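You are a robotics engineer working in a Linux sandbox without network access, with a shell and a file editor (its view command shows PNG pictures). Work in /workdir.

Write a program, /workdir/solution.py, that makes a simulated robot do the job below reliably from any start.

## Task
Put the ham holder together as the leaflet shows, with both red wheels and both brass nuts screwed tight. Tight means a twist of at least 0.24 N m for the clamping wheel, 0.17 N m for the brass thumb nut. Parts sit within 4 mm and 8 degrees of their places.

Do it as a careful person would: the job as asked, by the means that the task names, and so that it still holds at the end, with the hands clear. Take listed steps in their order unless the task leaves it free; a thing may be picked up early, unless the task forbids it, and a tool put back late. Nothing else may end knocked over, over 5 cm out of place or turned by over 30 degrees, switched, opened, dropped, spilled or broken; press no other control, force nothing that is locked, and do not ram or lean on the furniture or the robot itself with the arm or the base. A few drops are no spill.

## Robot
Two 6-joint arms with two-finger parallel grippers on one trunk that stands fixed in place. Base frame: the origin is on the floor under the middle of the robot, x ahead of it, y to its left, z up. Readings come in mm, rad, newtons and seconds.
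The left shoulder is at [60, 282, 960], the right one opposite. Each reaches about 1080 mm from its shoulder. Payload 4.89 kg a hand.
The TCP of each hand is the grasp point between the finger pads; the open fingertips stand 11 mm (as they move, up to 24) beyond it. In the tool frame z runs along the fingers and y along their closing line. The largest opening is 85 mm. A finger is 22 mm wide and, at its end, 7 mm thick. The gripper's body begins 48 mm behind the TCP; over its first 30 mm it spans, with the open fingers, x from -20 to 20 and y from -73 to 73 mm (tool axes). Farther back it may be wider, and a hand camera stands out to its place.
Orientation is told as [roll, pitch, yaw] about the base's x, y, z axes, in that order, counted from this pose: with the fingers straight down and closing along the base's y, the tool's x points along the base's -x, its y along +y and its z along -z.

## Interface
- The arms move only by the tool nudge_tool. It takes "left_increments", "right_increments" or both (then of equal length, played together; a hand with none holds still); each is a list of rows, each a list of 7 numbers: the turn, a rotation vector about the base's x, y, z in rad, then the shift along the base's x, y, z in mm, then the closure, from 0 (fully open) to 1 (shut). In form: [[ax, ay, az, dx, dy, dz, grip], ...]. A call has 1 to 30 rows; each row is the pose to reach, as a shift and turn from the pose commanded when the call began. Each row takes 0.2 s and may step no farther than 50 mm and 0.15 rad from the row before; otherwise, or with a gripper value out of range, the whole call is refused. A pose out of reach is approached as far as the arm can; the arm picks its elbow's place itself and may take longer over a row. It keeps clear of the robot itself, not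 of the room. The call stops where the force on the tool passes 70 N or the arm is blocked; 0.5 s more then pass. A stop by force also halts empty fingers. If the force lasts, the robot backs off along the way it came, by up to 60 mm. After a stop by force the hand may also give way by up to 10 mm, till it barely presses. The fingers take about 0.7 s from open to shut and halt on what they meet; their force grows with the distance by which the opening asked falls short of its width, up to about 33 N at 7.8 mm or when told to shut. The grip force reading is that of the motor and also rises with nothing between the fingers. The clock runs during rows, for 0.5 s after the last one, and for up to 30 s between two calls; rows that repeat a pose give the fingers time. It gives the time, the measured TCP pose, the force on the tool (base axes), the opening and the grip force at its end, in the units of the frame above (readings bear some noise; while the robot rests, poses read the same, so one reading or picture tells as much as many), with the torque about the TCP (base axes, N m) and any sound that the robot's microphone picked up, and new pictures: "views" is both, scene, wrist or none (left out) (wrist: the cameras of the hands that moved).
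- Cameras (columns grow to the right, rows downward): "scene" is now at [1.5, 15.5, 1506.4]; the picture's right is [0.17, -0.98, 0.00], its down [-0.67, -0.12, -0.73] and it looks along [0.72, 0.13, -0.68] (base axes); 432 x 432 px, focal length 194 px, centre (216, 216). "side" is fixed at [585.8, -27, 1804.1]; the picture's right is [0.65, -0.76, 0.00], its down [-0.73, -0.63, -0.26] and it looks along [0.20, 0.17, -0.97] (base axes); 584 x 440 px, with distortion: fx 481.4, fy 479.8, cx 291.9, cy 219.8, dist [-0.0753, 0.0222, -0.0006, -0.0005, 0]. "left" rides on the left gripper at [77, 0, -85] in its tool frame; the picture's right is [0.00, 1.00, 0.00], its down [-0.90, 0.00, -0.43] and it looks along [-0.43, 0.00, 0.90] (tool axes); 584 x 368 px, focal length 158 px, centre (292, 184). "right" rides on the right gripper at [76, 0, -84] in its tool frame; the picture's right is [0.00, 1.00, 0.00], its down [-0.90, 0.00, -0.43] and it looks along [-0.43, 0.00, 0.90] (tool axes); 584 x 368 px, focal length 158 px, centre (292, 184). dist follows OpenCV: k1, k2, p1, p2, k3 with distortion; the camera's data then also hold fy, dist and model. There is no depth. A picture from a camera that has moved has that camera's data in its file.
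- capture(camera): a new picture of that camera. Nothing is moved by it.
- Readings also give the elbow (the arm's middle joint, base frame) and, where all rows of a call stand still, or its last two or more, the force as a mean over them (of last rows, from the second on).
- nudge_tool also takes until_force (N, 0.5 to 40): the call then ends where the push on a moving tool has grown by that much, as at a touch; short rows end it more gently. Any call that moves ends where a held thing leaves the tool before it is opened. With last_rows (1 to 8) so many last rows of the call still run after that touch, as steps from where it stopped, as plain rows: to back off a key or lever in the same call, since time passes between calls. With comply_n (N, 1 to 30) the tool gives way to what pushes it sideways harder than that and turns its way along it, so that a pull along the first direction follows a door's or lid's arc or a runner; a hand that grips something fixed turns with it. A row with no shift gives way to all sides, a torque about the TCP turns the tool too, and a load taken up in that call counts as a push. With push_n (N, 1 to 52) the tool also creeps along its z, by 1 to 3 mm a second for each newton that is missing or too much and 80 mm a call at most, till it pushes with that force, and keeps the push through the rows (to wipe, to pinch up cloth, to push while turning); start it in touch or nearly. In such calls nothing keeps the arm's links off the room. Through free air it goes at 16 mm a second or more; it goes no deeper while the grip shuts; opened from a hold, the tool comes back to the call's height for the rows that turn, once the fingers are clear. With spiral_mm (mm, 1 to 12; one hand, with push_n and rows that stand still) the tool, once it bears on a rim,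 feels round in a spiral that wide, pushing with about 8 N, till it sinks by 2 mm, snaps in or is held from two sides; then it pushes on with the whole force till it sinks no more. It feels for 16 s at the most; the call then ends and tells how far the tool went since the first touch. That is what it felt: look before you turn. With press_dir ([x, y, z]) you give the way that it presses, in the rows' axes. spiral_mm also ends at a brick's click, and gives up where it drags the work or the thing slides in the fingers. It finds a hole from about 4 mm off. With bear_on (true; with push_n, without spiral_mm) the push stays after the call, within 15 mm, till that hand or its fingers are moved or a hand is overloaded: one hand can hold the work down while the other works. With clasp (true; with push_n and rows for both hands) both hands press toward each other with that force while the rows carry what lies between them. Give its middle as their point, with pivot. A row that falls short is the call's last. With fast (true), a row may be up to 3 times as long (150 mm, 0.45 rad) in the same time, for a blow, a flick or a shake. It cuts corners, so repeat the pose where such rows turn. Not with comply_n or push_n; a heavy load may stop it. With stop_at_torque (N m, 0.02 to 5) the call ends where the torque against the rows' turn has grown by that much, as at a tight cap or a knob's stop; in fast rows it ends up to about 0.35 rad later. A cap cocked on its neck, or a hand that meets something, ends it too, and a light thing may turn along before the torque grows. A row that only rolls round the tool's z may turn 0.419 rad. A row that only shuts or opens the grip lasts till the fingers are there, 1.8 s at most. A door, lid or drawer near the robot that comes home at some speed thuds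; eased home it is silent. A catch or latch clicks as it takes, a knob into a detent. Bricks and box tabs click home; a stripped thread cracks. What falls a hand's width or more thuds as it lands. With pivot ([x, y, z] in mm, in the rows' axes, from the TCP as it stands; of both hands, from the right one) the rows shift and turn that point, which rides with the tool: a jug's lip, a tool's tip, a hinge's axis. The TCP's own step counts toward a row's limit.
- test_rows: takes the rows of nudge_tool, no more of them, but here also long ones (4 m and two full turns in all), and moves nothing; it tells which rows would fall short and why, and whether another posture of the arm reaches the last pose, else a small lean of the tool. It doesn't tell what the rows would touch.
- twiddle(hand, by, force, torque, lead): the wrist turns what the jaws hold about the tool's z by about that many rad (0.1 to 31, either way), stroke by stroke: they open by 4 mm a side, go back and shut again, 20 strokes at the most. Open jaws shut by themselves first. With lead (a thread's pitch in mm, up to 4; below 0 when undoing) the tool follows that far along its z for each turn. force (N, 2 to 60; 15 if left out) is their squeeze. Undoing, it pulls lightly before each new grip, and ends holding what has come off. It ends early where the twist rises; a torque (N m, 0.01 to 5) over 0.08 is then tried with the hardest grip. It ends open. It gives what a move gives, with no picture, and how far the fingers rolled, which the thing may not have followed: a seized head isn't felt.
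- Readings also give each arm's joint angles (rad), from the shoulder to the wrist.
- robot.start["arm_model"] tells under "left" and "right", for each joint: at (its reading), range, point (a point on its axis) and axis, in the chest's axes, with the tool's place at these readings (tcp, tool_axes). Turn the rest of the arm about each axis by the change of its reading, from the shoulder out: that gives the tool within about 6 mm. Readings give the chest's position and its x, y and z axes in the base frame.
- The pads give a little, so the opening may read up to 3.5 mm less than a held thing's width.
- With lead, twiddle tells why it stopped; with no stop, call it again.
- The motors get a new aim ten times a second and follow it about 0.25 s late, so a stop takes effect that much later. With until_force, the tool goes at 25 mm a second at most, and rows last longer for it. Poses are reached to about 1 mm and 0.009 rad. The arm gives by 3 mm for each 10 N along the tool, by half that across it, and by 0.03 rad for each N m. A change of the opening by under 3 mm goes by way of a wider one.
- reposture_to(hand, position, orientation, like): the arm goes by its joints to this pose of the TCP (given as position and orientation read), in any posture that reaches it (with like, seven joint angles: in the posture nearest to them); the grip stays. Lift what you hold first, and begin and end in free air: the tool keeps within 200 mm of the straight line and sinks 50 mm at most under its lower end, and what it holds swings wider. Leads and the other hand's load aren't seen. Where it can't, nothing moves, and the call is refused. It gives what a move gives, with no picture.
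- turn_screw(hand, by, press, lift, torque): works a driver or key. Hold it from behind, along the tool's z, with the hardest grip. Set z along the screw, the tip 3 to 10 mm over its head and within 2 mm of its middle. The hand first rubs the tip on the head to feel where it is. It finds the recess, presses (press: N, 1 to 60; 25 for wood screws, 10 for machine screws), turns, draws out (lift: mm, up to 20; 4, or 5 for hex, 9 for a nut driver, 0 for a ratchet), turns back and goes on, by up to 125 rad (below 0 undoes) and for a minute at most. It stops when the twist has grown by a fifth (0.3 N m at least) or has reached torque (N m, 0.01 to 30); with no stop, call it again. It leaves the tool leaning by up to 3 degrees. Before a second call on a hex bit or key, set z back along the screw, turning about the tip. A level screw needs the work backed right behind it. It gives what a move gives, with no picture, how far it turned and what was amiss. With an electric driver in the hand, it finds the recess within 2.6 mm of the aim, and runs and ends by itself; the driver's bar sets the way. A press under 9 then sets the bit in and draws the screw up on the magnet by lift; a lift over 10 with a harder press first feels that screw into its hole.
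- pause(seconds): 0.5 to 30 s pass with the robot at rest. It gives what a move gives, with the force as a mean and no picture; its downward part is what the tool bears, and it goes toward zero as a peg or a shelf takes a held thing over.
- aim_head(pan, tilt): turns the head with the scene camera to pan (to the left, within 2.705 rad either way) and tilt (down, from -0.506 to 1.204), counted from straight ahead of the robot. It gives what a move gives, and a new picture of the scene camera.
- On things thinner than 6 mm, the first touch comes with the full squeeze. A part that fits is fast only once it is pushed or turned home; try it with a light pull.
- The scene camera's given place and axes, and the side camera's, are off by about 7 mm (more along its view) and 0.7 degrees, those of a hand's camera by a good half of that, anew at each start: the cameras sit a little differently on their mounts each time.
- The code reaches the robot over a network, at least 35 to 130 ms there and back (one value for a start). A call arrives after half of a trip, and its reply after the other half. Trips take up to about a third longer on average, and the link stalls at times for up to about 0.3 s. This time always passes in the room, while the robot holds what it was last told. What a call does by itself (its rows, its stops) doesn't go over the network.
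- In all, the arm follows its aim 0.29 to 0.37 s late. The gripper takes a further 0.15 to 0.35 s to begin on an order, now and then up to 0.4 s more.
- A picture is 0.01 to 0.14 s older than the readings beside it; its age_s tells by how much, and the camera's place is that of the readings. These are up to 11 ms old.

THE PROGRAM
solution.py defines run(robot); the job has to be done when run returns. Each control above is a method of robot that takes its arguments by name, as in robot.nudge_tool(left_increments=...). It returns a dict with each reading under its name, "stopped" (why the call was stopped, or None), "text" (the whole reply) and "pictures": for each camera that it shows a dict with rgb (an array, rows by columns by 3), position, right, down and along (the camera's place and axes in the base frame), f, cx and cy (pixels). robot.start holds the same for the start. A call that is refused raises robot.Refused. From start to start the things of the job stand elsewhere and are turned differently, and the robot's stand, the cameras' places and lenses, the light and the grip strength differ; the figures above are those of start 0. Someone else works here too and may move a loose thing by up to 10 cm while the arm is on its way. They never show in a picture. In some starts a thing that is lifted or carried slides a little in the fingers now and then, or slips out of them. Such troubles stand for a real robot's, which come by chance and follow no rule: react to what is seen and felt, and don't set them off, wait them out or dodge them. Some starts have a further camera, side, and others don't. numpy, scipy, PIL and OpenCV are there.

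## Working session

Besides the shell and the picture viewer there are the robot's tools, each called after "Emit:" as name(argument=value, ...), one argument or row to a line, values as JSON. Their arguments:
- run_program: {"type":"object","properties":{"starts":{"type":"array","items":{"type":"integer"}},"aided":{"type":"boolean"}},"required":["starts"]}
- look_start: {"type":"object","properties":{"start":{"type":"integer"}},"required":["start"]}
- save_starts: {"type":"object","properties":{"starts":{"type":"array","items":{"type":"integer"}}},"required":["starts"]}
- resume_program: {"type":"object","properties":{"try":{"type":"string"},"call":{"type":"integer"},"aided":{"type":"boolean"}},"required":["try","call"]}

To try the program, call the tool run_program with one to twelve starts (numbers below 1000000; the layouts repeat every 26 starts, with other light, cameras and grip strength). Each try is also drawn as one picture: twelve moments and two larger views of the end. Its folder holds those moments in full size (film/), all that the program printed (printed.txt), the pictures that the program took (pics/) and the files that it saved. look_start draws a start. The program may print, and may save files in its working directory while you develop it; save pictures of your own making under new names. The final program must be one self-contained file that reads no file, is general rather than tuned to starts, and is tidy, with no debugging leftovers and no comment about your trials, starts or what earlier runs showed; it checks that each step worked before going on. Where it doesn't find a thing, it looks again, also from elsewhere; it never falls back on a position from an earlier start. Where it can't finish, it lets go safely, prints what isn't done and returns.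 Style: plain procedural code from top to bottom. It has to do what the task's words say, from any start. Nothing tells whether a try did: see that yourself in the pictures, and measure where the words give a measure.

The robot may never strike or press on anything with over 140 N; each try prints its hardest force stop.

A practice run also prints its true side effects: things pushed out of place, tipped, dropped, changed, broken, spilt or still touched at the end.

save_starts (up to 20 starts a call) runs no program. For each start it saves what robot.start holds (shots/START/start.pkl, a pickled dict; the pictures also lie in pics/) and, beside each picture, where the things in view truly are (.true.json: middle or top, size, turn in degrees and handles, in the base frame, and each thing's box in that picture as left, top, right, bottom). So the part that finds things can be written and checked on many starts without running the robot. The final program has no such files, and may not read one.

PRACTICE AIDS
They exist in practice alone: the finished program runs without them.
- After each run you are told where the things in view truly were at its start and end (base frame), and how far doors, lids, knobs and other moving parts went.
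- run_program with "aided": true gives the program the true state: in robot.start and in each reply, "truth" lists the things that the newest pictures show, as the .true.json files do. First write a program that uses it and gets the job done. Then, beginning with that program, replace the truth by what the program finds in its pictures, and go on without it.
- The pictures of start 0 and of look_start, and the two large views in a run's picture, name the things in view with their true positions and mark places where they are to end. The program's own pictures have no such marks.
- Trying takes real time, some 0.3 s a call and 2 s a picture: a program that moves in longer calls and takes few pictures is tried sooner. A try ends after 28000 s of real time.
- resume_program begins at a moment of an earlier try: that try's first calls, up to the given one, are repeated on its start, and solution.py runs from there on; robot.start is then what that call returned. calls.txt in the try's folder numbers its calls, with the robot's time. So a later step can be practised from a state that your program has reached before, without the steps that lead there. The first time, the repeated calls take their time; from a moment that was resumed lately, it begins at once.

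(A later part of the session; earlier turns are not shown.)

```bash
cd /workdir && cat src/e_grasps.py
```

```text
# ---------------------------------------------------------------- ways to hold the parts

def grasp(x, y, z, yaw, width, tilt=0.0, twist=0.0, lean=0.0, slack=9.0, back=45.0, cost=0.0):
    """A grasp with the fingertips at (x, y, z) of a part, closing across yaw.

    tilt turns the hand about its closing line and lean about the line across that. With twist the
    hand comes in askew and the part swings round as the fingers shut. slack is the room left on
    either side of the part and back the distance from which the hand goes in.
    """
    hold = flat(x, y, z + 11 * np.sin(abs(tilt)), yaw) @ pose(turn=(lean, tilt, 0)) \
        @ flat(0, 0, tip_reach(width))
    take = flat(x, y, 0, twist) @ flat(-x, -y, 0) @ hold
    opening = FULL_GAP if twist else width + 2 * slack
    return dict(hold=hold, take=take, width=width, opening=opening, twist=twist, back=flat(0, 0, back),
                cost=cost + 12 * abs(tilt) + 60 * abs(twist))


def both_ways(x, y, z, yaw, width, tilts=(0,), **more):
    return [grasp(x, y, z, yaw + turn, width, np.radians(tilt), **more) for turn in (0, np.pi) for tilt in tilts]


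def all_round(z, width, tilts=(0,), **more):
    return [g for yaw in np.arange(12) * np.pi / 12 for g in both_ways(0, 0, z, yaw, width, tilts, **more)]


TILTS = (0, -15, 15, -30, 30, 45)
DISH_GRASPS = [grasp(59.8 * np.cos(a), 59.8 * np.sin(a), 8, a + side * ACROSS, 4, lean=side * 0.49, slack=4.5, back=35)
               for a in np.arange(18) * np.pi / 9 for side in (1, -1)]

# For putting a part in its place:
FITTING_GRASPS = {
    "dish": DISH_GRASPS,
    "cradle": both_ways(0, 0, -0.3, ACROSS, 40, slack=7, back=35),
    "wheel": all_round(5, 34, slack=7, back=35),
    "nut": all_round(5, 24.2, slack=7, back=32),
    "dowel": all_round(19, 12, back=32),
    "post": [grasp(-5, 0, 80, np.pi, 40, back=50), grasp(-5, 0, 80, 0, 40, back=50, cost=2)],
    "arm": [grasp(8, 0, 3, np.pi, 40), grasp(8, 0, 3, 0, 40, cost=2)],
    "saddle": both_ways(0, 0, 2.5, ACROSS, 28),
    "bar": both_ways(0, 0, 7, ACROSS, 28, back=35),
}

# For moving it to another spot on the table:
SHIFTING_GRASPS = {
    "dish": DISH_GRASPS,
    "cradle": both_ways(0, 0, -0.3, ACROSS, 40, slack=7, back=35)
    + [g for y in (-38, 38) for g in both_ways(0, y, 0.5, ACROSS, 40, TILTS, back=55, cost=15)],
    "wheel": all_round(4, 34, (0, 20, 40), slack=6),
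    "nut": all_round(3, 24.2, (0, 20, 40), slack=6),
    "dowel": all_round(19, 12, (0, 20, 40)),
    "post": both_ways(0, 0, 86, 0, 40, TILTS, back=55)
    + [grasp(end * 22, 0, 50, (1 - end) * ACROSS, 40, tilt, twist, back=60, cost=10)
       for end in (1, -1) for tilt in (0.8, 1.0) for twist in np.arange(-9, 10) * 0.11],
    "arm": both_ways(-17, 0, 3, 0, 40, TILTS) + both_ways(15, 0, 3, 0, 40, TILTS, cost=8)
    + [g for y in (-36, 36) for g in both_ways(-50, y, 3, ACROSS, 32, TILTS, back=70, cost=8)],
    "saddle": [g for y in (-45, 0, 45) for g in both_ways(0, y, 2.5, ACROSS, 28, TILTS, cost=abs(y) / 5)],
    "bar": both_ways(0, 0, 5, ACROSS, 28, TILTS)
    + [g for y in (-30, 30) for g in both_ways(0, y, 2, ACROSS, 28, TILTS, cost=8)],
}


# ---------------------------------------------------------------- the leaflet's steps

def step(name, on, place, entry, rests=0.0, pitch=None, torque=None):
    """The part name goes to a place on the part on.

    entry is the height over that place at which it meets its first pin. A threaded part rests
    on its thread at about the height rests, and is then screwed down to torque.
    """
    return dict(name=name, on=on, place=flat(*place), entry=entry, rests=rests, pitch=pitch, torque=torque)


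WHEEL, NUT = dict(rests=7.5, pitch=1.25, torque=0.24), dict(rests=6.0, pitch=1.0, torque=0.17)
STEPS = [
    step("dish", "board", (BOSS_X, 0, 24), 21),
    step("cradle", "board", (BOSS_X, 0, 27), 18),
    step("wheel 1", "board", (BOSS_X, 0, 31), 14, **WHEEL),
    step("post", "board", (POST_X, 0, 24), 145),
    step("dowel", "post", (-HOLE_X, 0, 94), 16),
    step("arm", "board", (POST_X, 0, 134), 35),
    step("wheel 2", "board", (POST_X + HOLE_X, 0, 154), 15, **WHEEL),
    step("saddle", "arm", (ARM_STUD_X, 0, 20), 44),
    step("bar", "arm", (ARM_STUD_X, 0, 46), 18),
    step("nut 1", "arm", (ARM_STUD_X, -ARM_STUD_Y, 51), 13, **NUT),
    step("nut 2", "arm", (ARM_STUD_X, ARM_STUD_Y, 51), 13, **NUT),
]


def place_of(job):
    return things[job["on"]]["T"] @ job["place"]


def goal_of(own):
    """The place of a part that is being fitted, with the turn chosen for it."""
    return place_of(own["job"]) @ flat(0, 0, 0, own["turn"])


# ---------------------------------------------------------------- choosing grasps and places

def grasp_room(hand, H, chosen, cloud):
    """The room for the hand at a grasp and on its way in; below 0 if it is out of reach."""
    back = H @ chosen["back"]
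    if spare_reach(hand, H) < 0 or spare_reach(hand, back) < 0:
        return -1.0
    least = 30.0
    for T, gap in ((H, chosen["opening"]), (H, chosen["width"]), (back, chosen["opening"])):
        least = min(least, room(hand, T, gap, cloud)) if least > 0 else least
    return least


def usable_grasps(hand, own, T, grasps, cloud):
    """The grasps that a hand can take of a part at T, with their costs, the best first."""
    model = SHAPES[own["kind"]]
    itself, found = moved(T, model["cloud"]), []
    for chosen in grasps:
        H = T @ chosen["take"]
        tries = sum(other is chosen and abs(then - T).max() < 6 for other, then in own["tried"])
        around = grasp_room(hand, H, chosen, cloud) if tries < 2 else -1
        if around > 2.5 and (model["hollow"] or distance_to(H, hand_model(round(chosen["opening"])), itself) > 2):
            ease = min(around, 12) + min(spare_reach(hand, H), 20) / 4
            found.append((chosen["cost"] + 15 * tries + abs(yaw_of(H)) - ease, chosen))
    return sorted(found, key=lambda f: f[0])


def plan_fitting(own, T, job):
    """The best grasp of a part at T for putting it in its place and its turn there, or None."""
    if pitch_of(own["kind"], T):
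        return None
    cloud, goal = obstacles(own), place_of(job)
    turns = np.arange(0, 2 * np.pi - 0.1, max(SHAPES[own["kind"]]["period"], np.pi / 6))
    plans = []
    for cost, chosen in usable_grasps("left", own, T, FITTING_GRASPS[own["kind"]], cloud)[:6]:
        for turn in turns:
            H = goal @ flat(0, 0, 0, turn) @ chosen["hold"]
            spare = spare_reach("left", raised(H, job["entry"] + 8))
            around = grasp_room("left", H, chosen, cloud) if spare > 0 else -1
            if around > 1:
                plans.append((cost + abs(yaw_of(H)) - min(around, 6) - min(spare, 20) / 4, chosen, turn))
    return min(plans, key=lambda p: p[0])[1:] if plans else None


def free_places(own, rest):
    """Poses on the table with room for a part that lies as rest does, the best first.

    With each come its cost and the left hand's lack of reach there.
    """
    space, model = free_space(own), SHAPES[own["kind"]]
    spots = MAP[::6, ::6][space[::6, ::6] > 25]
    lack = np.maximum(0, 15 - spare_upright(spots[:, 0], spots[:, 1], state["table"] + model["height"] + 70))
    places = []
    for turn in np.arange(-6, 6) * np.pi / 6:
        T = flat(0, 0, 0, heading_of(own["T"]) + turn) @ rest
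        outline = moved(T, model["cloud"][::len(model["cloud"]) // 150 + 1])
        around = at_map(space, spots[:, None] + outline).min(1)
        cost = 0.5 * lack + 0.03 * length((spots - own["T"][:3, 3])[:, :2]) + 2 * abs(turn) \
            - 0.5 * np.minimum(around, 45)
        places += [(cost[k], lack[k], pose(spots[k]) @ T) for k in np.flatnonzero((around > 14) & (lack < 150))]
    return sorted(places, key=lambda p: p[0])


MIDRIBS = {"saddle": (7.4, 14.8), "bar": (18.5, 5.0), "cradle": (2.0, 4.0)}      # height and thickness at mid-length
TIPPING = 0.9      # a long part that is leaned by this much falls on its next face


@lru_cache(maxsize=None)
def righting_grasps(kind, pitch):
    """Grasps of a toppled part from which the hand can turn it back by a quarter.

    A long part is taken from above and leaned over. Any other is taken aslant and swung about the closing line.
    """
    rest, height = raised(toppled(kind, pitch), -state["table"]), SHAPES[kind]["height"]
    top, width = moved(rest, SHAPES[kind]["corners"])[:, 2].max(), FITTING_GRASPS[kind][0]["width"]
    if kind not in MIDRIBS:
        grasps = [g for share, depth in product((0.1, 0.25), (9, 6)) for g in both_ways(
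            rest[0, 2] * height * share, 0, max(0.3, top / 2 - depth), 0, width, (-35, -30, -15, 0, 30, 55, 60),
            slack=7, back=40, cost=-depth)]
    elif pitch == np.pi:
        grasps = both_ways(0, 50 * (kind == "bar"), top - 8, ACROSS, width, slack=4.5, back=35)
    else:
        z, thickness = MIDRIBS[kind]
        grasps = both_ways(moved(rest, [0, 0, z])[0], 0, top - 9.5, ACROSS, thickness, slack=5, back=35)
    return [dict(g, hold=inv(rest) @ g["hold"], take=inv(rest) @ g["take"]) for g in grasps]


def best_shift(own, job, grasps, places):
    """The hand, grasp and place among these that best lead on to fitting a part, or None."""
    cloud, best, suits = obstacles(own), (np.inf, None), {}
    grasps = [chosen for chosen in grasps for _, _, T in places[:1] if tilt_of(T @ chosen["hold"]) < 1.1
              and lowest_of(T @ chosen["hold"], hand_model(round(chosen["opening"]))) > state["table"] - 1]
    for hand in HANDS:
        for cost, chosen in usable_grasps(hand, own, own["T"], grasps, cloud)[:8]:
            for k, (place_cost, lack, T) in enumerate(places):
                if cost + place_cost >= best[0] or len(suits) > 40:
                    break
                if grasp_room(hand, T @ chosen["hold"], chosen, cloud) > 6:
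                    if not lack and k not in suits:
                        suits[k] = tilt_of(T) > 0.1 or plan_fitting(own, T, job) is not None
                    if lack or suits[k]:
                        best = (cost + place_cost, (hand, chosen, T))
    return best[1]


def plan_shift(own, job):
    """The hand, grasp and place that bring a part nearer to standing where it can be taken for fitting.

    A toppled part that can't be righted as it lies is first laid with its top toward the robot.
    """
    kind, pitch = own["kind"], pitch_of(own["kind"], own["T"])
    grasps = righting_grasps(kind, pitch) if pitch else SHIFTING_GRASPS[kind]
    back = np.sign(pitch) * (TIPPING if kind in MIDRIBS else min(ACROSS, abs(pitch)))
    plan = best_shift(own, job, grasps, free_places(own, toppled(kind, pitch - back)))
    if pitch and not plan:
        plan = best_shift(own, job, grasps, [p for p in free_places(own, toppled(kind, pitch)) if p[2][0, 2] < -0.7])
    if not plan:
        raise Trouble("neither hand can get at it")
    return plan


def plan_put_down(own):
    """The best place on the table for a part that a hand holds."""
    cloud = obstacles()
    for _, _, T in free_places(own, toppled(own["kind"], pitch_of(own["kind"], own["taken_at"]))):
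        if grasp_room(own["hand"], T @ own["grasp"]["hold"], own["grasp"], cloud) > 6 \
                and spare_reach(own["hand"], T @ inv(own["in_hand"])) > 0:
            return T
    raise Trouble("there is no room to set it down")


# ---------------------------------------------------------------- choosing where the board goes

STUD_TO_MIDDLE, FOOT_SPREAD = 125.0, 170.0      # from the boss to the centre of friction, and the spread of that
HIGH_POINTS = np.array([(135, 0, 290), (165, 0, 215), (90, -60, 250), (90, 60, 250)])      # of the TCP, on the board


def trailed(slide, shift):
    """Where the board (x and y of its boss, yaw) comes as its boss is drawn by shift: it swings in behind."""
    yaw = slide[..., 2]
    swing = (np.sin(yaw) * shift[..., 0] - np.cos(yaw) * shift[..., 1]) * STUD_TO_MIDDLE
    return slide + np.concatenate([shift, swing[..., None] / (FOOT_SPREAD ** 2 + STUD_TO_MIDDLE ** 2)], -1)


def on_slid_board(slide, points):
    x, y, yaw = np.moveaxis(slide, -1, 0)[..., None]
    u, v = points[:, 0] - BOSS_X, points[:, 1]
    return np.stack([x + u * np.cos(yaw) - v * np.sin(yaw), y + u * np.sin(yaw) + v * np.cos(yaw)], -1)


def slide_of(board):
    return np.array([*moved(board["T"], [BOSS_X, 0, 0])[:2], yaw_of(board["T"])])


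def spare_over_board(slide):
    """The least reach that the left arm has to spare for the work on the board's far end."""
    x, y = np.moveaxis(on_slid_board(slide, HIGH_POINTS), -1, 0)
    return spare_upright(x, y, state["table"] + HIGH_POINTS[:, 2]).min(-1)


def plan_slide():
    """The first leg of the best way of two legs to draw the board into reach; None if it may as well stay."""
    start, space = slide_of(things["board"]), free_space(*assembly())
    sides = np.linspace(-1, 1, 25)
    outline = np.array([(200 * a, 75 * b) for s in sides for a, b in ((s, 1), (s, -1), (1, s), (-1, s))])
    legs = np.array(list(product(np.arange(-120, 31, 15.0), np.arange(-50, 226, 25.0))))
    ways = np.array([(a, b) for a in legs for b in legs if a.any() or not b.any()])
    slide, tightest = np.tile(start, (len(ways), 1)), np.full(len(ways), 99.0)
    at_start = at_map(space, on_slid_board(start, outline))
    for leg in np.repeat([0, 1], 8):
        slide = trailed(slide, ways[:, leg] / 8)
        around = at_map(space, on_slid_board(slide, outline))
        tightest = np.minimum(tightest, (around - np.minimum(at_start - 3, 14)).min(1))
    cost = 0.04 * length(ways).sum(1) - np.minimum(spare_over_board(slide), 12) - 0.25 * np.minimum(around.min(1), 45) \
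        - 4 * np.minimum(tightest, 0) + 100 * np.maximum(0, abs(slide[:, 2] - start[2]) - 0.3)
    stay = cost[~ways.any((1, 2))][0]
    return ways[cost.argmin(), 0] if cost.min() < stay - 4 else None
```

```bash
cd /workdir && cat src/g_run.py; cat runs/036_start21/trace.txt | cut -c1-260 | head -60
```

```text
# ---------------------------------------------------------------- looking round

SEARCH_ORDER = ("board", "dish", "holder", "arm", "post", "saddle", "cradle", "bar", "wheel 1", "wheel 2",
                "nut 1", "nut 2")
# Hand, x, y, yaw, roll and pitch. The slanted views tell the table's height from the cameras'.
LOOKOUTS = (("right", 760, -260, -0.8, -0.3, 0), ("right", 940, -130, 0, 0, -0.4), ("right", 780, -20, 0.9, 0.3, 0),
            ("left", 780, 120, -0.9, -0.3, 0), ("left", 930, 220, 0, 0, -0.4), ("left", 700, 300, 0.3, 0, 0.2),
            ("left", 930, 500, 0, 0, -0.4), ("left", 780, 620, 0.9, 0.3, 0))


def view_from(hand, H):
    """A view from the pose H, or from above it if there is no room."""
    park("right" if hand == "left" else "left")
    H = drawn_in(hand, H)
    while room(hand, H, FULL_GAP, obstacles()) < 25 and H[2, 3] < state["table"] + 330:
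        H = drawn_in(hand, raised(H, 15) @ flat(-6, 0, 0))
    travel(hand, H, FULL_GAP)
    felt(hand)
    return look(hand)


def views_all_over():
    return [view_from(hand, pose((x, y, NOMINAL_TABLE + 220), (roll, pitch, 0)) @ flat(0, 0, 0, yaw))
            for hand, x, y, yaw, roll, pitch in LOOKOUTS]


def views_over(point, height):
    """Two views from a height over a point of the table, by the nearer hand."""
    return [view_from("left" if point[1] > 0 else "right",
                      pose((point[0], point[1] + side * height / 4, state["table"] + height), (0, -0.2, 0))
                      @ flat(0, 0, 0, 1.0 * side)) for side in (1, -1)]


def survey():
    """Look over the whole table, find all parts and calibrate the hand cameras on them."""
    views = views_all_over()
    map_the_table(views)
    for name in SEARCH_ORDER:
        own = thing(name.split()[0], np.eye(4))
        own["T"] = candidates(own, views, flat(0, 0, state["table"]), 1)[0][1]
        things[name] = own
    calibrate(views, (8, 6, 4, 2.5, 1.5))
    for name in SEARCH_ORDER:
        quality, things[name]["T"] = locate(things[name], views, [flat(0, 0, state["table"])])
        things[name]["astray"] = quality < FOUND
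        trace(name, quality, things[name]["T"][:2, 3])
    map_the_table(views)
    map_the_leaflet(views)
    things["dowel"] = thing("dowel", raised(things["holder"]["T"], DOWEL_IN_HOLDER))
    for yaw in (2.2, 0, -2.2):
        H = flat(*things["holder"]["T"][:2, 3], state["table"] + 105, yaw) @ pose((40, 0, 0), (0, -0.2, 0))
        if room("left", H, FULL_GAP, obstacles()) > 25:
            views.append(view_from("left", H))
    calibrate(views, (4, 2.5, 1.5, 1.5))
    things["dowel"]["T"] = raised(things["holder"]["T"], DOWEL_IN_HOLDER)
    things["board"]["fitted"] = True
    trace("calibrated", state["table"], state["correction"]["left"][:3, 3], np.degrees(turn_of(state["correction"]["left"])))


def find_again(own):
    """Look for a thing round where it was, then all over the table. One that may have toppled gets a close look."""
    for views in (lambda: views_over(own["T"][:3, 3], 190), views_all_over):
        own["astray"] = True
        review(views())
        if own["tried"] and own["glimpse"] is not None:
            own["astray"] = True
            review(views_over(middle_of(dict(own, T=own["glimpse"])), 60 + 0.6 * SHAPES[own["kind"]]["radius"]))
        if not own["astray"]:
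            return
    raise Trouble(f"the {own['kind']} is nowhere to be seen")


# ---------------------------------------------------------------- the job

def bring_within_reach(own, job):
    """Move a part on the table till the left hand can take it for fitting; returns that grasp and its turn."""
    for _ in range(5):
        plan = plan_fitting(own, own["T"], job)
        if plan:
            park("right")
            return plan
        hand, chosen, T = plan_shift(own, job)
        trace(" shift", hand, own["T"][:2, 3], T[:2, 3], np.degrees([tilt_of(chosen["take"]), chosen["twist"]]))
        park("right" if hand == "left" else "left")
        if abs(chosen["twist"]) > 0.35:
            draw_nearer(hand, own, chosen)
            find_again(own)
        else:
            take(hand, own, chosen)
            view = put_down(own, T)
            if pitch_of(own["kind"], own["taken_at"]):
                find_again(own)
            else:
                confirm(own, view)
    raise Trouble("it cannot be brought within reach")


def inspect_pins(job, yaw):
    """With the hand still empty, find from close by where the pins for a part stand."""
    tops = raised(place_of(job), job["entry"])
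    view = view_from("left", flat(*moved(tops, [0, 0, 45]), yaw))
    refit_assembly(view, tops)
    if job["on"] != "board":
        T0 = things[job["on"]]["T"]  # dev
        fit([things[job["on"]]], [view], PLAY, spans=(3, 2.5, 1.5, 1.5))
        trace("  play", (things[job["on"]]["T"] - T0)[:2, 3], np.degrees(yaw_of(things[job["on"]]["T"] @ inv(T0))), np.degrees(yaw_of(things[job["on"]]["T"] @ inv(things["board"]["T"]))))


def fit_part(job):
    """Fetch a part, or take it again if it is on its pins, put it in its place and see that it is there."""
    own = things[job["name"]]
    if "job" in own and on_pins(own, job):
        park("right")
        take("left", own, own["fitting_grasp"])
    else:
        chosen, turn = bring_within_reach(own, job)
        if job["name"] in ("post", "dowel", "saddle") or "job" in own:
            inspect_pins(job, yaw_of(place_of(job) @ flat(0, 0, 0, turn) @ chosen["hold"]))
        take("left", own, chosen)
        own.update(job=job, turn=turn, fitting_grasp=chosen, to_turn=None)
        enter(own, job)
    slide_down(own, job)
    view = screw_down(own, job) if job["pitch"] else let_go(own)
    own["T"] = goal_of(own)
    refit_assembly(view, own["T"])
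    goal = goal_of(own)
    quality, T = match(own, [view], goal, PLAY)
    trace("  placed", quality, (T - goal)[:3, 3], np.degrees(yaw_of(T @ inv(goal))), colour_share(own, [view]))
    wood_on_wood = job["name"] == "dowel"
    if quality < (0.25 if wood_on_wood else 0.45) or length((T - goal)[:3, 3]) > 3.5 or abs(yaw_of(T @ inv(goal))) > 0.12:
        raise Trouble("it is not in its place")
    own["fitted"] = True


def free_the_hands(job):
    """Set down what a hand still holds, open the fingers and lift them clear."""
    for hand in HANDS:
        own = load_of(hand)
        if own and on_pins(own, job):
            move(hand, drawn_in(hand, raised(hand_pose(hand), job["entry"] + 8 - height_of(own, job))),
                 step=2, until_force=12)
        if own and (on_pins(own, job) or length((own["T"] - own["taken_at"])[:3, 3]) < 3):
            let_go(own)
        elif own:
            put_down(own, plan_put_down(own))
        elif reading(hand, "position")[2] < state["table"] + 260:
            if state["grip"][hand] == 1:
                set_opening(hand, reading(hand, "finger_gap") + 12)
            move(hand, drawn_in(hand, hand_pose(hand) @ flat(0, 0, 40)), step=8, until_force=10)


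def do_step(job):
    """Work at a step of the leaflet till it is done; after a trouble, free the hands and look again."""
    own, troubled = things[job["name"]], False
    for _ in range(8):
        trace(job["name"])
        try:
            if troubled:
                free_the_hands(job)
                own["astray"] = True
            for other in things.values():
                if other["astray"]:
                    find_again(other)
            if job["name"] == "wheel 1":
                slide_board()
            return fit_part(job)
        except Trouble as trouble:
            print(f"{job['name']}: {trouble}")
            trace(f"TROUBLE {job['name']}: {trouble}")
            troubled = True
    raise Trouble(f"the {job['name']} could not be fitted")


def begin(robot):
    state.update(robot=robot, readings=dict(robot.start), grip={hand: 0.0 for hand in HANDS}, blue={},
                 table=NOMINAL_TABLE, correction={hand: np.eye(4) for hand in HANDS}, leaflet=np.zeros((0, 3)))
    state["mount"] = {hand: inv(hand_pose(hand)) @ camera_pose(robot.start["pictures"][hand]) for hand in HANDS}
    things.clear()


def withdraw(job):
    """Let go of whatever is held and take both hands clear of the work."""
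    for _ in range(3):
        try:
            free_the_hands(job)
            for hand in HANDS:
                park(hand)
            return
        except Trouble as trouble:
            print(f"clearing the hands: {trouble}")


def run(robot):
    begin(robot)
    job = STEPS[0]
    try:
        survey()
        checkpoint('0')  # dev
        for job in STEPS:
            do_step(job)
            checkpoint(str(1 + [j["name"] for j in STEPS].index(job["name"])))  # dev
    except Trouble as trouble:
        print(f"Giving up: {trouble}.")
    withdraw(job)
    left_over = [job["name"] for job in STEPS if job["name"] not in things or not things[job["name"]]["fitted"]]
    print(f"Not done: {', '.join(left_over)}." if left_over else "The ham holder is put together.")
[26 t=34 r=61] board 0.93 [911.58 240.45]
[26 t=34 r=61] dish 0.87 [970.06 537.33]
[26 t=34 r=62] holder 0.9 [742.22 291.76]
[26 t=34 r=63] arm 0.91 [ 887.12 -189.16]
[26 t=34 r=65] post 0.78 [871.41 -32.11]
[26 t=34 r=66] saddle 0.92 [725.4  -10.22]
[26 t=34 r=66] cradle 0.86 [750.93 519.57]
[26 t=34 r=67] bar 0.92 [733.64 103.88]
[26 t=34 r=67] wheel 1 0.92 [754.56 366.27]
[26 t=34 r=67] wheel 2 0.91 [688.68 389.16]
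[26 t=34 r=68] nut 1 0.81 [788.3  230.31]
[26 t=34 r=68] nut 2 0.77 [650.17 214.4 ]
[35 t=60 r=100] calibrated 739.21 [-2.3   0.87 -3.95] [ 0.22 -0.16 -0.12]
[35 t=60 r=100] CHECKPOINT 0 35
[35 t=60 r=100] TEST saddle
[37 t=67 r=110]   seen 0.99 [ 0.09  0.24 -0.  ] 0.9
[40 t=73 r=118]   gap 28.1 36.9 [-0.3 -0.9  0.3]
[41 t=73 r=120]   in fingers 0.93 [ 0.15  0.61 -0.  ] -0.13
[50 t=92 r=151]   search saddle [0.   0.91] [726.37 -26.28 739.21] [721.83  17.06 765.21] [180.    98.96]
[57 t=106 r=170]   search saddle [0.   0.89] [721.83  17.06 765.21] [721.71  16.6  765.21] [180.   98.9]
[57 t=106 r=170] FOUND 3.14 [722.  17. 752.] (array([722.,  16., 753.]), [740.0, 766.0])
[57 t=106 r=170]  shift right [721.71  16.6 ] [737.58 -34.06] [180.   0.]
[60 t=116 r=182]   seen 0.99 [ 0.12 -0.55 -0.  ] 0.92
[64 t=121 r=189]   gap 27.9 36.4 [ 0.4 -0.3 -0.2]
[65 t=121 r=191]   in fingers 0.99 [-0.02  0.12  0.  ] 0.01
[67 t=124 r=197]   hold 0.97 [0.04 0.28] free 0.98 0.59 [-0.05  0.23 -0.61] -0.37 27.9 -1.28
[67 t=124 r=197]   review nut 0.49
[69 t=127 r=203]   down [-0.09 -0.73  0.22]
[78 t=140 r=222]   search saddle [0.   0.91] [737.49 -34.79 766.34] [740.68 -50.17 753.21] [90.   98.94]
[84 t=152 r=238]   search saddle [0.   0.93] [740.68 -50.17 753.21] [740.19 -49.66 753.21] [90.   98.86]
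[84 t=152 r=238]  shift right [740.19 -49.66] [737.25 -31.98] [90.  0.]
[86 t=156 r=244]   seen 0.98 [-0.21 -0.23  0.  ] 0.91
[88 t=160 r=248]   gap 14.8 36.5 [ 0.2  0.2 -0.1]
[89 t=160 r=249]   in fingers 0.98 [-0.21  0.25 -0.  ] -0.27
[91 t=163 r=256]   hold 0.96 [-0.3   0.13] free 0.96 1.86 [-0.42  0.07 -1.41] -0.46 14.8 -1.39
[91 t=163 r=256]   review nut 0.55
[93 t=166 r=263]   down [ 0.28 -0.77  0.44]
[102 t=180 r=281]   search saddle [0.   0.97] [737.53 -32.76 747.91] [739.07 -38.09 739.21] [ 0.   99.15]
[108 t=192 r=299]   search saddle [0.  0.9] [739.07 -38.09 739.21] [739.14 -37.6  739.21] [ 0. 99.]
[110 t=196 r=306] RESULT saddle True 0 3.14 t 118.4 [739. -38. 752.] (array([739., -38., 753.]), [740.0, 766.0])
[110 t=196 r=306] TEST nut 1
[112 t=200 r=314]   seen 0.88 [-0.3   0.19 -0.  ] 0.79
[114 t=204 r=319]   gap 24.1 36.9 [ 0.9 -0.2  0. ]
[115 t=204 r=321]   in fingers 0.88 [-0.14  0.42 -0.  ] -0.0
     >> nudge_tool {} | stopped in row 1 (left hand): the force on the tool passed its limit at 332 N (the readings are from after the stop); the commanded pose is now the measured one
     >> nudge_tool {} | stopped in row 1 (left hand): the force on the tool passed its limit at 302 N (the readings are from after the stop); the commanded pose is now the measured one
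[118 t=212 r=337] TROUBLE the left hand did not get through
     >> nudge_tool {'until_force': 10} | stopped in row 1 (left hand): the force on the tool passed its limit at 327 N (the readings are from after the stop); the commanded pose is now the measured one
     >> nudge_tool {} | stopped in row 1 (left hand): the force on the tool passed its limit at 274 N (the readings are from after the stop); the commanded pose is now the measured one
[120 t=238 r=374] TROUBLE the left hand did not get through
     >> nudge_tool {'until_force': 10} | stopped in row 1 (left hand): the force on the tool passed its limit at 420 N (the readings are from after the stop); the commanded pose is now the measured one
[121 t=239 r=514] TROUBLE there is no free way for the hand
     >> nudge_tool {} | stopped in row 1 (left hand): the arm was blocked; the commanded pose is now the measured one
[123 t=304 r=594] TROUBLE the right hand did not get through
     >> nudge_tool {'until_force': 10} | stopped in row 1 (right hand): the force on the tool passed its limit at 98 N (the readings are from after the stop); the commanded pose is now the measured one
     >> nudge_tool {} | stopped in row 1 (left hand): the arm was blocked; the commanded pose is now the measured one
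[125 t=306 r=597] TROUBLE the right hand did not get through
     >> nudge_tool {'until_force': 10} | stopped in row 1 (left hand): the arm was blocked; the commanded pose is now the measured one
     >> nudge_tool {} | stopped in row 1 (left hand): the arm was blocked; the commanded pose is now the measured one
[127 t=307 r=600] TROUBLE the right hand did not get through
```

```bash
cd /workdir && cat src/a_models.py src/b_vision.py
```

```text
"""Put the ham holder together as its leaflet shows.

The hand cameras are calibrated on the parts themselves, and every part is located by fitting
its edge model to the pictures: on the table, in the fingers and again once it is in place.
The left hand does the fitting with its fingers upright. The board is slid to where that hand
reaches all of it, and parts that lie out of its reach are first brought nearer.

Lengths are in mm, angles in rad, poses are 4 x 4 matrices in the base frame.
"""
from functools import lru_cache
from itertools import product

import cv2
import numpy as np
from scipy.fft import irfft2, rfft2
from scipy.ndimage import distance_transform_edt
from scipy.spatial import ConvexHull, cKDTree
from scipy.spatial.transform import Rotation


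# ---------------------------------------------------------------- geometry

def pose(xyz=(0, 0, 0), turn=(0, 0, 0)):
    T = np.eye(4)
    T[:3, :3] = Rotation.from_rotvec(turn).as_matrix()
    T[:3, 3] = xyz
    return T


def flat(x, y, z, yaw=0.0):
    return pose((x, y, z), (0, 0, yaw))


def moved(T, points):
    return np.asarray(points, float) @ T[:3, :3].T + T[:3, 3]


def inv(T):
    return np.linalg.inv(T)


def yaw_of(T):
    return np.arctan2(T[1, 0] - T[0, 1], T[0, 0] + T[1, 1])


def tilt_of(T):
    return np.arccos(np.clip(T[2, 2], -1, 1))


def heading_of(T):
    """The yaw of a part's y axis, which stays level as the part is tipped."""
    return np.arctan2(-T[0, 1], T[1, 1])


def slid(rest, T):
    """The pose rest, shifted and turned on the level so as to come nearest to T."""
    return flat(T[0, 3], T[1, 3], rest[2, 3], yaw_of(T @ inv(rest))) @ pose(-rest[:3, 3]) @ rest


def turn_of(T):
    return Rotation.from_matrix(T[:3, :3]).as_rotvec()


def wrap(angle, period=2 * np.pi):
    return (angle + period / 2) % period - period / 2


def length(v):
    return np.linalg.norm(v, axis=-1)


def unit(v):
    return v / (length(v)[..., None] + 1e-12)


# ---------------------------------------------------------------- shapes of the parts

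def box(x0, x1, y0, y1, z0, z1):
    return np.array([(x, y, z) for x in (x0, x1) for y in (y0, y1) for z in (z0, z1)], float)


def ring(r, z, x=0.0, y=0.0, n=24):
    a = np.arange(n) * 2 * np.pi / n
    return np.c_[x + r * np.cos(a), y + r * np.sin(a), np.full(n, float(z))]


def peg(r, z0, z1, x=0.0, y=0.0, chamfer=0.0, n=24):
    rings = [ring(r, z0, x, y, n), ring(r, z1 - chamfer, x, y, n), ring(r - chamfer, z1, x, y, n)]
    return np.vstack(rings)


def mirrored(half_width, corners):
    """A (y, z) profile drawn out along x, and its mirror image."""
    return [np.array([(x, side * y, z) for x in (-half_width, half_width) for y, z in corners], float)
            for side in (1, -1)]


def planes_of(points):
    return np.unique(ConvexHull(points).equations.round(6), axis=0)


def depth_in(planes, points):
    """How far points lie inside a convex solid; below 0 they are outside."""
    return -(points @ planes[:, :3].T + planes[:, 3]).max(1)


def hull_edges(points, spacing):
    """Samples along a convex solid's edges: place, tangent, both face normals, spacing."""
    hull = ConvexHull(points)
    rows = []
    for i, (corners, others) in enumerate(zip(hull.simplices, hull.neighbors)):
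        for k, j in enumerate(others):
            a, b = hull.equations[i, :3], hull.equations[j, :3]
            if i < j and a @ b < 0.9999:
                p, q = points[np.delete(corners, k)]
                n = max(1, int(length(q - p) / spacing))
                rows += [[*(p + (q - p) * (m + 0.5) / n), *unit(q - p), *a, *b, length(q - p) / n]
                         for m in range(n)]
    return np.array(rows)


def hull_skin(points, spacing):
    """Evenly strewn samples of a convex solid's surface: place and normal."""
    hull = ConvexHull(points)
    a, b, c = points[hull.simplices].transpose(1, 0, 2)
    area = np.cumsum(length(np.cross(b - a, c - a)) / 2)
    k = np.arange(max(12, int(area[-1] / spacing ** 2))) + 0.5
    face = np.searchsorted(area, k / len(k) * area[-1])
    u, v = np.sqrt(k * 0.7549 % 1)[:, None], (k * 0.5698 % 1)[:, None]
    return np.c_[a[face] * (1 - u) + b[face] * u * (1 - v) + c[face] * u * v, hull.equations[face, :3]]


def shape(colour, pieces, studs=(), rims=(), period=2 * np.pi, spacing=2.0, hollow=False):
    """The model of a part, from convex pieces, studs on them and the rims (r, z, x, y) of holes.

    period is the turn about its upright axis after which it looks the same. A hollow part is open
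    within its last rim.
    """
    solids = [*pieces, *studs]
    planes = [planes_of(s) for s in solids]
    edges, skin = [], []
    for i, solid in enumerate(solids):
        e = hull_edges(solid, spacing if i < len(pieces) else 2.0)
        s = hull_skin(solid, 1.5 * spacing if i < len(pieces) else 4.0)
        for other in planes[:i] + planes[i + 1:]:
            e = e[depth_in(other, e[:, :3]) < -0.01]
            s = s[depth_in(other, s[:, :3]) < -0.01]
        edges.append(e)
        skin.append(s)
    for r, z, x, y in rims:
        n = int(max(12, np.pi * r))
        up = np.tile([0.0, 0.0, 1.0 if z > 0 else -1.0], (n, 1))
        tangent = np.cross(up, ring(1, 0, n=n))
        edges.append(np.c_[ring(r, z, x, y, n), tangent, up, 0 * up, np.full(n, 2 * np.pi * r / n)])
    corners = np.vstack(solids)
    cloud = np.vstack([corners] + [s[:, :3] for s in skin])
    if hollow:
        cloud[length(cloud[:, :2]) < rims[-1][0], 2] = 0
    return dict(colour=colour, period=period, planes=planes, solids=solids, hollow=hollow, edges=np.vstack(edges),
                skin=np.vstack(skin[:len(pieces)]), cloud=cloud, corners=corners[ConvexHull(corners).vertices],
                radius=length(corners[:, :2]).max(), height=corners[:, 2].max())


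# Each part has its origin in its underside; on the board, all x axes point to the rod's end.
BOARD_TOP, BOSS_X, STUD_TOP, POST_X, ROD_TOP = 24.0, -115.0, 45.0, 140.0, 169.0
HOLE_X, ARM_STUD_X, ARM_STUD_Y, ARM_STUD_TOP = 25.0, -50.0, 60.0, 64.0
DOWEL_IN_HOLDER, ROUND, ACROSS = 4.0, 1e-6, np.pi / 2
HOLES = {**dict.fromkeys(("post", "arm"), ((-HOLE_X, 0, 0), (HOLE_X, 0, 0))),
         **dict.fromkeys(("saddle", "bar"), ((0, -ARM_STUD_Y, 0), (0, ARM_STUD_Y, 0)))}

SHAPES = {
    "board": shape(
        "wood", [np.vstack([box(-200 + i, 200 - i, -75 + i, 75 - i, 4.3 + z, BOARD_TOP - z)
                            for i, z in ((0, 3), (0.88, 0.88), (3, 0))])],
        studs=[box(BOSS_X - 9.8, BOSS_X + 9.8, -9.8, 9.8, BOARD_TOP, 29.5),
               peg(3.9, 29.5, STUD_TOP, BOSS_X, chamfer=0.7, n=16),
               peg(6, BOARD_TOP, 38, POST_X - HOLE_X, chamfer=1, n=16),
               peg(4, BOARD_TOP, ROD_TOP, POST_X + HOLE_X, chamfer=0.7, n=16)], spacing=4.0),
    "dish": shape("grey", [np.vstack([ring(58, 0, n=64), ring(66, 17, n=64)])],
                  rims=[(15, 3, 0, 0), (62.5, 17, 0, 0)], period=ROUND, spacing=3.0, hollow=True),
    "cradle": shape(
        "black", [*mirrored(20, [(10.9, 0), (10.9, 4), (42, 0), (42, 4)]),
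                  *mirrored(20, [(42, 0), (42, 4), (76, 42), (76, 46)]),
                  box(10.9, 20, -10.9, 10.9, 0, 4), box(-20, -10.9, -10.9, 10.9, 0, 4)], period=np.pi),
    "wheel": shape("red", [peg(17, 6.7, 20, n=48), peg(13.6, 0, 6.7, n=36)], rims=[(4.45, 20, 0, 0)], period=ROUND),
    "nut": shape("brass", [peg(12.1, 5.3, 16, n=36), peg(8.6, 0, 5.3)], rims=[(3.4, 16, 0, 0)], period=ROUND),
    "holder": shape("white", [box(-20, 20, -20, 20, 0, 20)], period=np.pi / 2),
    "dowel": shape("wood", [np.vstack([ring(4.5, 0), peg(6, 1.5, 32, chamfer=1.5)])], period=ROUND, spacing=1.5),
    "post": shape("wood", [box(-45, 45, -20, 20, 0, 110)],
                  rims=[(6.4, 110, -HOLE_X, 0), (4.65, 110, HOLE_X, 0)], spacing=2.5),
    "arm": shape(
        "brown", [box(-34, 45, -20, 20, 0, 20), box(-66, -34, -75, 75, 0, 20)],
        studs=[peg(2.9, 20, ARM_STUD_TOP, ARM_STUD_X, y, chamfer=0.5, n=12) for y in (-ARM_STUD_Y, ARM_STUD_Y)],
        rims=[(6.35, 20, -HOLE_X, 0), (4.6, 20, HOLE_X, 0)]),
    "saddle": shape("wood", mirrored(14, [(0, 0), (0, 10), (36, 26), (75, 26), (75, 0)]),
                    rims=[(3.55, 26, 0, -ARM_STUD_Y), (3.55, 26, 0, ARM_STUD_Y)], period=np.pi),
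    "bar": shape(
        "black", [box(-14, 14, -16, 16, 16, 21), *mirrored(14, [(16, 16), (16, 21), (36, 0), (36, 5)]),
                  *mirrored(14, [(36, 0), (36, 5), (75, 0), (75, 5)])],
        rims=[(3.6, 5, 0, -ARM_STUD_Y), (3.6, 5, 0, ARM_STUD_Y)], period=np.pi),
}


def is_small(own):
    return SHAPES[own["kind"]]["radius"] < 25


def middle_of(own):
    return moved(own["T"], [0, 0, SHAPES[own["kind"]]["height"] / 2])


def tip_reach(gap):
    """How far the fingertips stand beyond the TCP."""
    return float(np.interp(gap, [0, 12, 25, 38.5, 51.4, 68.2, 85.3], [24, 24.4, 24, 22.8, 20.8, 16.8, 11.2]))


def finger_solids(gap):
    """Convex solids that hold the fingers, their links and the gripper's front: what its camera sees of it.

    The hand's frame lies in the TCP, with z up along the gripper, y along the closing line
    and the camera toward -x.
    """
    tip, g, crank = -tip_reach(gap), gap / 2, 0.8 * (1 - gap / 85) - 0.12
    y, z = 30.6 + 32 * np.cos(crank), 83.5 - 32 * np.sin(crank)
    knuckle = box(-20, 20, g - 3, g + 31, tip + 52, tip + 62)
    finger = [np.vstack([box(-11, 11, g, g + 7.5, tip, tip + 38), box(-8, 8, g, g + 14, tip + 18, tip + 38)]),
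              np.vstack([box(-14, 14, g, g + 22, tip + 38, tip + 42), knuckle]),
              np.vstack([knuckle, box(-20, 20, 14, 48, 52, 95)]),
              np.vstack([box(-13, 13, g + 20, g + 31, tip + 50, tip + 62), box(-13, 13, 30, y + 9, z - 8, z + 9)])]
    return [*finger, *(s * (1, -1, 1) for s in finger), box(-20, 20, -30, 30, 48, 95)]


@lru_cache(maxsize=None)
def hand_model(gap):
    """The fingers with the gripper's body, the box on its back, the camera and the wrist."""
    solids = [*finger_solids(gap), peg(41, 88, 150, n=12), box(0, 56, -22, 22, 72, 122),
              box(-102, 0, -24, 24, 68, 128), peg(48, 150, 290, n=12)]
    return dict(planes=[planes_of(s) for s in solids], corners=np.vstack(solids))


# ---------------------------------------------------------------- what the program knows

HANDS = ("left", "right")
NOMINAL_TABLE = 740.0
state = {}       # robot, newest readings, table height, camera mounts, map of the table
things = {}      # name -> dict(kind, T, hand that holds it or None, fitted)


def thing(kind, T):
    return dict(kind=kind, T=T, hand=None, fitted=False, astray=False, tried=[])


def assembly():
    return [own for own in things.values() if own["fitted"]]


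# ---------------------------------------------------------------- pictures

def camera_pose(picture):
    T = pose(picture["position"])
    T[:3, :3] = Rotation.from_matrix(np.c_[picture["right"], picture["down"], picture["along"]]).as_matrix()
    return T


def make_view(hand, picture, gap):
    told = camera_pose(picture)
    return dict(hand=hand, told=told, pose=told @ inv(state["mount"][hand]), gap=gap, f=picture["f"],
                centre=np.array([picture["cx"], picture["cy"]]) - 0.5,
                rgb=cv2.GaussianBlur(picture["rgb"].astype(np.float32), (0, 0), 0.6),
                fingers=[planes_of(solid) for solid in finger_solids(gap)])


def camera_of(view):
    return view["told"] @ state["correction"][view["hand"]]


def project(view, points):
    """Pixels of points, and whether they lie within the picture."""
    local = moved(inv(camera_of(view)), points)
    pixel = view["centre"] + view["f"] * local[..., :2] / np.maximum(local[..., 2:], 1.0)
    size = np.array(view["rgb"].shape[1::-1])
    return pixel, (local[..., 2] > 20) & (pixel > 2).all(-1) & (pixel < size - 3).all(-1)


def sample(image, pixels):
    pixels = np.asarray(pixels, np.float32)
    if pixels.ndim == 2:
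        return sample(image, pixels[:, None])[:, 0]
    return cv2.remap(image, pixels[..., 0], pixels[..., 1], cv2.INTER_LINEAR, borderMode=cv2.BORDER_REPLICATE)


def behind(points, eye, solids, margin):
    """Which points the solids, grown by margin, hide from the eye."""
    hidden = np.zeros(len(points), bool)
    for planes in solids:
        a = points @ planes[:, :3].T + planes[:, 3] - margin
        b = planes[:, :3] @ eye + planes[:, 3] - margin
        s = a / (a - b + 1e-12)
        enters = np.where((a > 0) & (b <= 0), s, 0).max(1)
        leaves = np.where((a <= 0) & (b > 0), s, 1).min(1)
        hidden |= (enters < leaves) & ~((a > 0) & (b > 0)).any(1)
    return hidden


def in_sight(view, points, own, others):
    """Which points of the thing own are in the picture and not hidden by it, the fingers or others."""
    eye = camera_of(view)[:3, 3]
    seen = project(view, points)[1]
    if not seen.any():
        return seen
    aim = unit(points[seen] - eye)
    index = np.flatnonzero(seen)
    blockers = [(view["pose"], view["fingers"], 1.0)]
    for other in [own] + [o for o in others if o is not own]:
        model = SHAPES[other["kind"]]
        middle = middle_of(other) - eye
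        near = length(np.cross(aim, middle)).min() < np.hypot(model["radius"], model["height"] / 2)
        if near and not (model["hollow"] and (other is own or own["fitted"] or own["hand"])):
            blockers.append((other["T"], model["planes"], -0.15 if other is own else -0.5))
    for T, solids, margin in blockers:
        index = index[~behind(moved(inv(T), points[index]), moved(inv(T), eye), solids, margin)]
    seen[:] = False
    seen[index] = True
    return seen


def visible_edges(view, own, others):
    """The edge samples of a thing that show in a view: rows of its model, and which are outline."""
    edges = SHAPES[own["kind"]]["edges"]
    to_eye = moved(inv(own["T"]), camera_of(view)[:3, 3]) - edges[:, :3]
    a, b = (to_eye * edges[:, 6:9]).sum(1), (to_eye * edges[:, 9:12]).sum(1)
    rim = ~edges[:, 9:12].any(1)
    outline = np.where(rim, a > 0, a * b < 0)
    crease = (a > 0) & (b > 0) & ((edges[:, 6:9] * edges[:, 9:12]).sum(1) < 0.75)
    index = np.flatnonzero(outline | crease)
    index = index[in_sight(view, moved(own["T"], edges[index, :3]), own, others)]
    edges, outline = edges[index], outline[index]
    if outline.any() and not outline.all():
        pixel = project(view, moved(own["T"], edges[:, :3]))[0]
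        apart = outline | (cKDTree(pixel[outline]).query(pixel)[0] > 3)
        edges, outline = edges[apart], outline[apart]
    return edges, outline


def match_edges(view, own, edges, span):
    """For each edge sample, the picture's edge found across it within about span pixels."""
    points = moved(own["T"], edges[:, :3])
    pixel = project(view, points)[0]
    step = project(view, points + 0.1 * edges[:, 3:6] @ own["T"][:3, :3].T)[0] - pixel
    along = unit(step)
    across = np.c_[-along[:, 1], along[:, 0]]
    s = np.arange(-span - 1.5, span + 1.51, 0.25)
    line = pixel[:, None] + s[:, None] * across[:, None]
    profile = sum(sample(view["rgb"], line + w * along[:, None]) for w in (-0.8, 0, 0.8)) / 3
    slope, s = length(profile[:, 4:] - profile[:, :-4]), s[2:-2]
    peak = (slope[:, 1:-1] >= slope[:, 2:]) & (slope[:, 1:-1] > slope[:, :-2])
    merit = peak * np.minimum(slope[:, 1:-1], 60) * np.exp(-0.5 * (s[1:-1] / span) ** 2)
    best = merit.argmax(1) + 1
    contrast = slope[np.arange(len(best)), best] * (merit.max(1) > 0)
    share = np.clip(slope - 0.7 * contrast[:, None], 0, None) * (abs(s - s[best, None]) < 1.01)
    offset = (share * s).sum(1) / (share.sum(1) + 1e-9)
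    extent = np.minimum(length(step) * 10 * edges[:, 12], 3.0)
    return dict(points=points, across=across, offset=offset, extent=extent,
                sure=np.clip((contrast - 4) / 16, 0, 1))


def slopes(view, match, frame):
    """Change of the matched samples' offsets as they shift along and turn about the axes of frame."""
    camera = camera_of(view)
    local = moved(inv(camera), match["points"])
    n = match["across"]
    grad = np.c_[n, -(n * local[:, :2]).sum(1) / local[:, 2]] * view["f"] / local[:, 2:]
    grad = grad @ camera[:3, :3].T @ frame[:3, :3]
    return np.c_[grad, np.cross(moved(inv(frame), match["points"]), grad)]


def robust_step(J, offset, weight, stiffness, strain, scale):
    """Weighted least squares that discounts outliers, with springs to a first guess."""
    x = np.zeros(J.shape[1])
    for _ in range(8):
        w = weight / (1 + ((offset - J @ x) / scale) ** 2)
        H = J.T @ (J * w[:, None]) + np.diag(stiffness)
        x = np.linalg.solve(H, J.T @ (w * offset) - stiffness * strain)
    return x


LYING = (30, 30, 0.01, 1e-4, 1e-4, 0.5)      # freedom of a thing that lies flat: x, y, z and the turns
PLAY = (0.4, 0.4, 1e-3, 1e-5, 1e-5, 0.008)   # that of a part in its place
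ON_PINS = (0.3, 0.3, 2, 0.004, 0.004, 0.003)  # that of one on the way there
PERCHED = (20, 20, 8, 1e-4, 1e-4, 0.5)       # that of one that lies on something
ASKEW = (20, 20, 10, 0.2, 0.2, 0.3)          # that of one that leans on something


def best_of(fits):
    return max(fits, key=lambda f: f[0])


def fit(group, views, freedom=LYING, frame=None, spans=(6, 4, 2.5, 1.5, 1.5), focus=np.inf):
    """Move things as one till their edges meet those in the views; returns the share of outline found.

    freedom tells how far they may shift along and turn about the axes of frame. Edges farther
    than focus from its origin count less.
    """
    frame = pose(group[0]["T"][:3, 3]) if frame is None else frame
    stiffness, strain = 1 / np.array(freedom, float) ** 2, np.zeros(6)
    quality = 0.0
    for span in spans:
        rows = []
        for view, own in product(views, group):
            edges, outline = visible_edges(view, own, things.values())
            if len(edges) > 3:
                m = match_edges(view, own, edges, span)
                nearness = 1 / (1 + (length(m["points"] - frame[:3, 3]) / focus) ** 3)
                rows.append(np.c_[slopes(view, m, frame), m["offset"], m["sure"], m["extent"], outline, nearness])
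        if not rows:
            return 0.0
        rows = np.vstack(rows)
        J, (offset, sure, extent, outline, nearness) = rows[:, :6], rows[:, 6:].T
        x = robust_step(J, offset, sure * extent * nearness * (0.3 + 0.7 * outline), stiffness, strain, span / 3.5)
        strain += x
        for own in group:
            own["T"] = frame @ pose(x[:3], x[3:]) @ inv(frame) @ own["T"]
        found = (abs(offset - J @ x) < 0.9) * np.minimum(2 * sure, 1)
        quality = (found * extent * outline).sum() / ((extent * outline).sum() + 5)
    return quality


def fit_from(T, own, views, *freedom, **options):
    """Fit one thing, beginning at the pose T; returns the share of outline found and its pose."""
    own["T"] = T
    return fit([own], views, *freedom, **options), own["T"]


def calibrate(views, spans):
    """Fit the cameras' mounts, the table's height and the places of all things to the views at once."""
    lying = [own for own in things.values() if own["kind"] != "dowel"]
    size = 13 + 3 * len(lying)
    stiffness = 1 / np.array(2 * [6, 6, 10, 0.02, 0.02, 0.02] + [30] + len(lying) * [30, 30, 0.5]) ** 2
    strain = np.zeros(size)
    for span in spans:
        rows = []
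        for view in views:
            first = 6 * HANDS.index(view["hand"])
            for k, own in enumerate(lying):
                edges, outline = visible_edges(view, own, things.values())
                if len(edges) > 3:
                    m = match_edges(view, own, edges, span)
                    J = np.zeros((len(edges), size))
                    J[:, first:first + 6] = -slopes(view, m, camera_of(view))
                    J[:, [13 + 3 * k, 14 + 3 * k, 12, 15 + 3 * k]] = \
                        slopes(view, m, pose(own["T"][:3, 3]))[:, [0, 1, 2, 5]]
                    rows.append(np.c_[J, m["offset"], m["sure"] * m["extent"] * (0.3 + 0.7 * outline)])
        rows = np.vstack(rows)
        x = robust_step(rows[:, :size], rows[:, -2], rows[:, -1], stiffness, strain, span / 3.5)
        strain[:13] += x[:13]
        for hand, dx in zip(HANDS, x[:12].reshape(2, 6)):
            state["correction"][hand] = state["correction"][hand] @ pose(dx[:3], dx[3:])
        state["table"] += x[12]
        for own, (dx, dy, turn) in zip(lying, x[13:].reshape(-1, 3)):
            own["T"] = pose((dx, dy, x[12])) @ own["T"] @ flat(0, 0, 0, turn)
```

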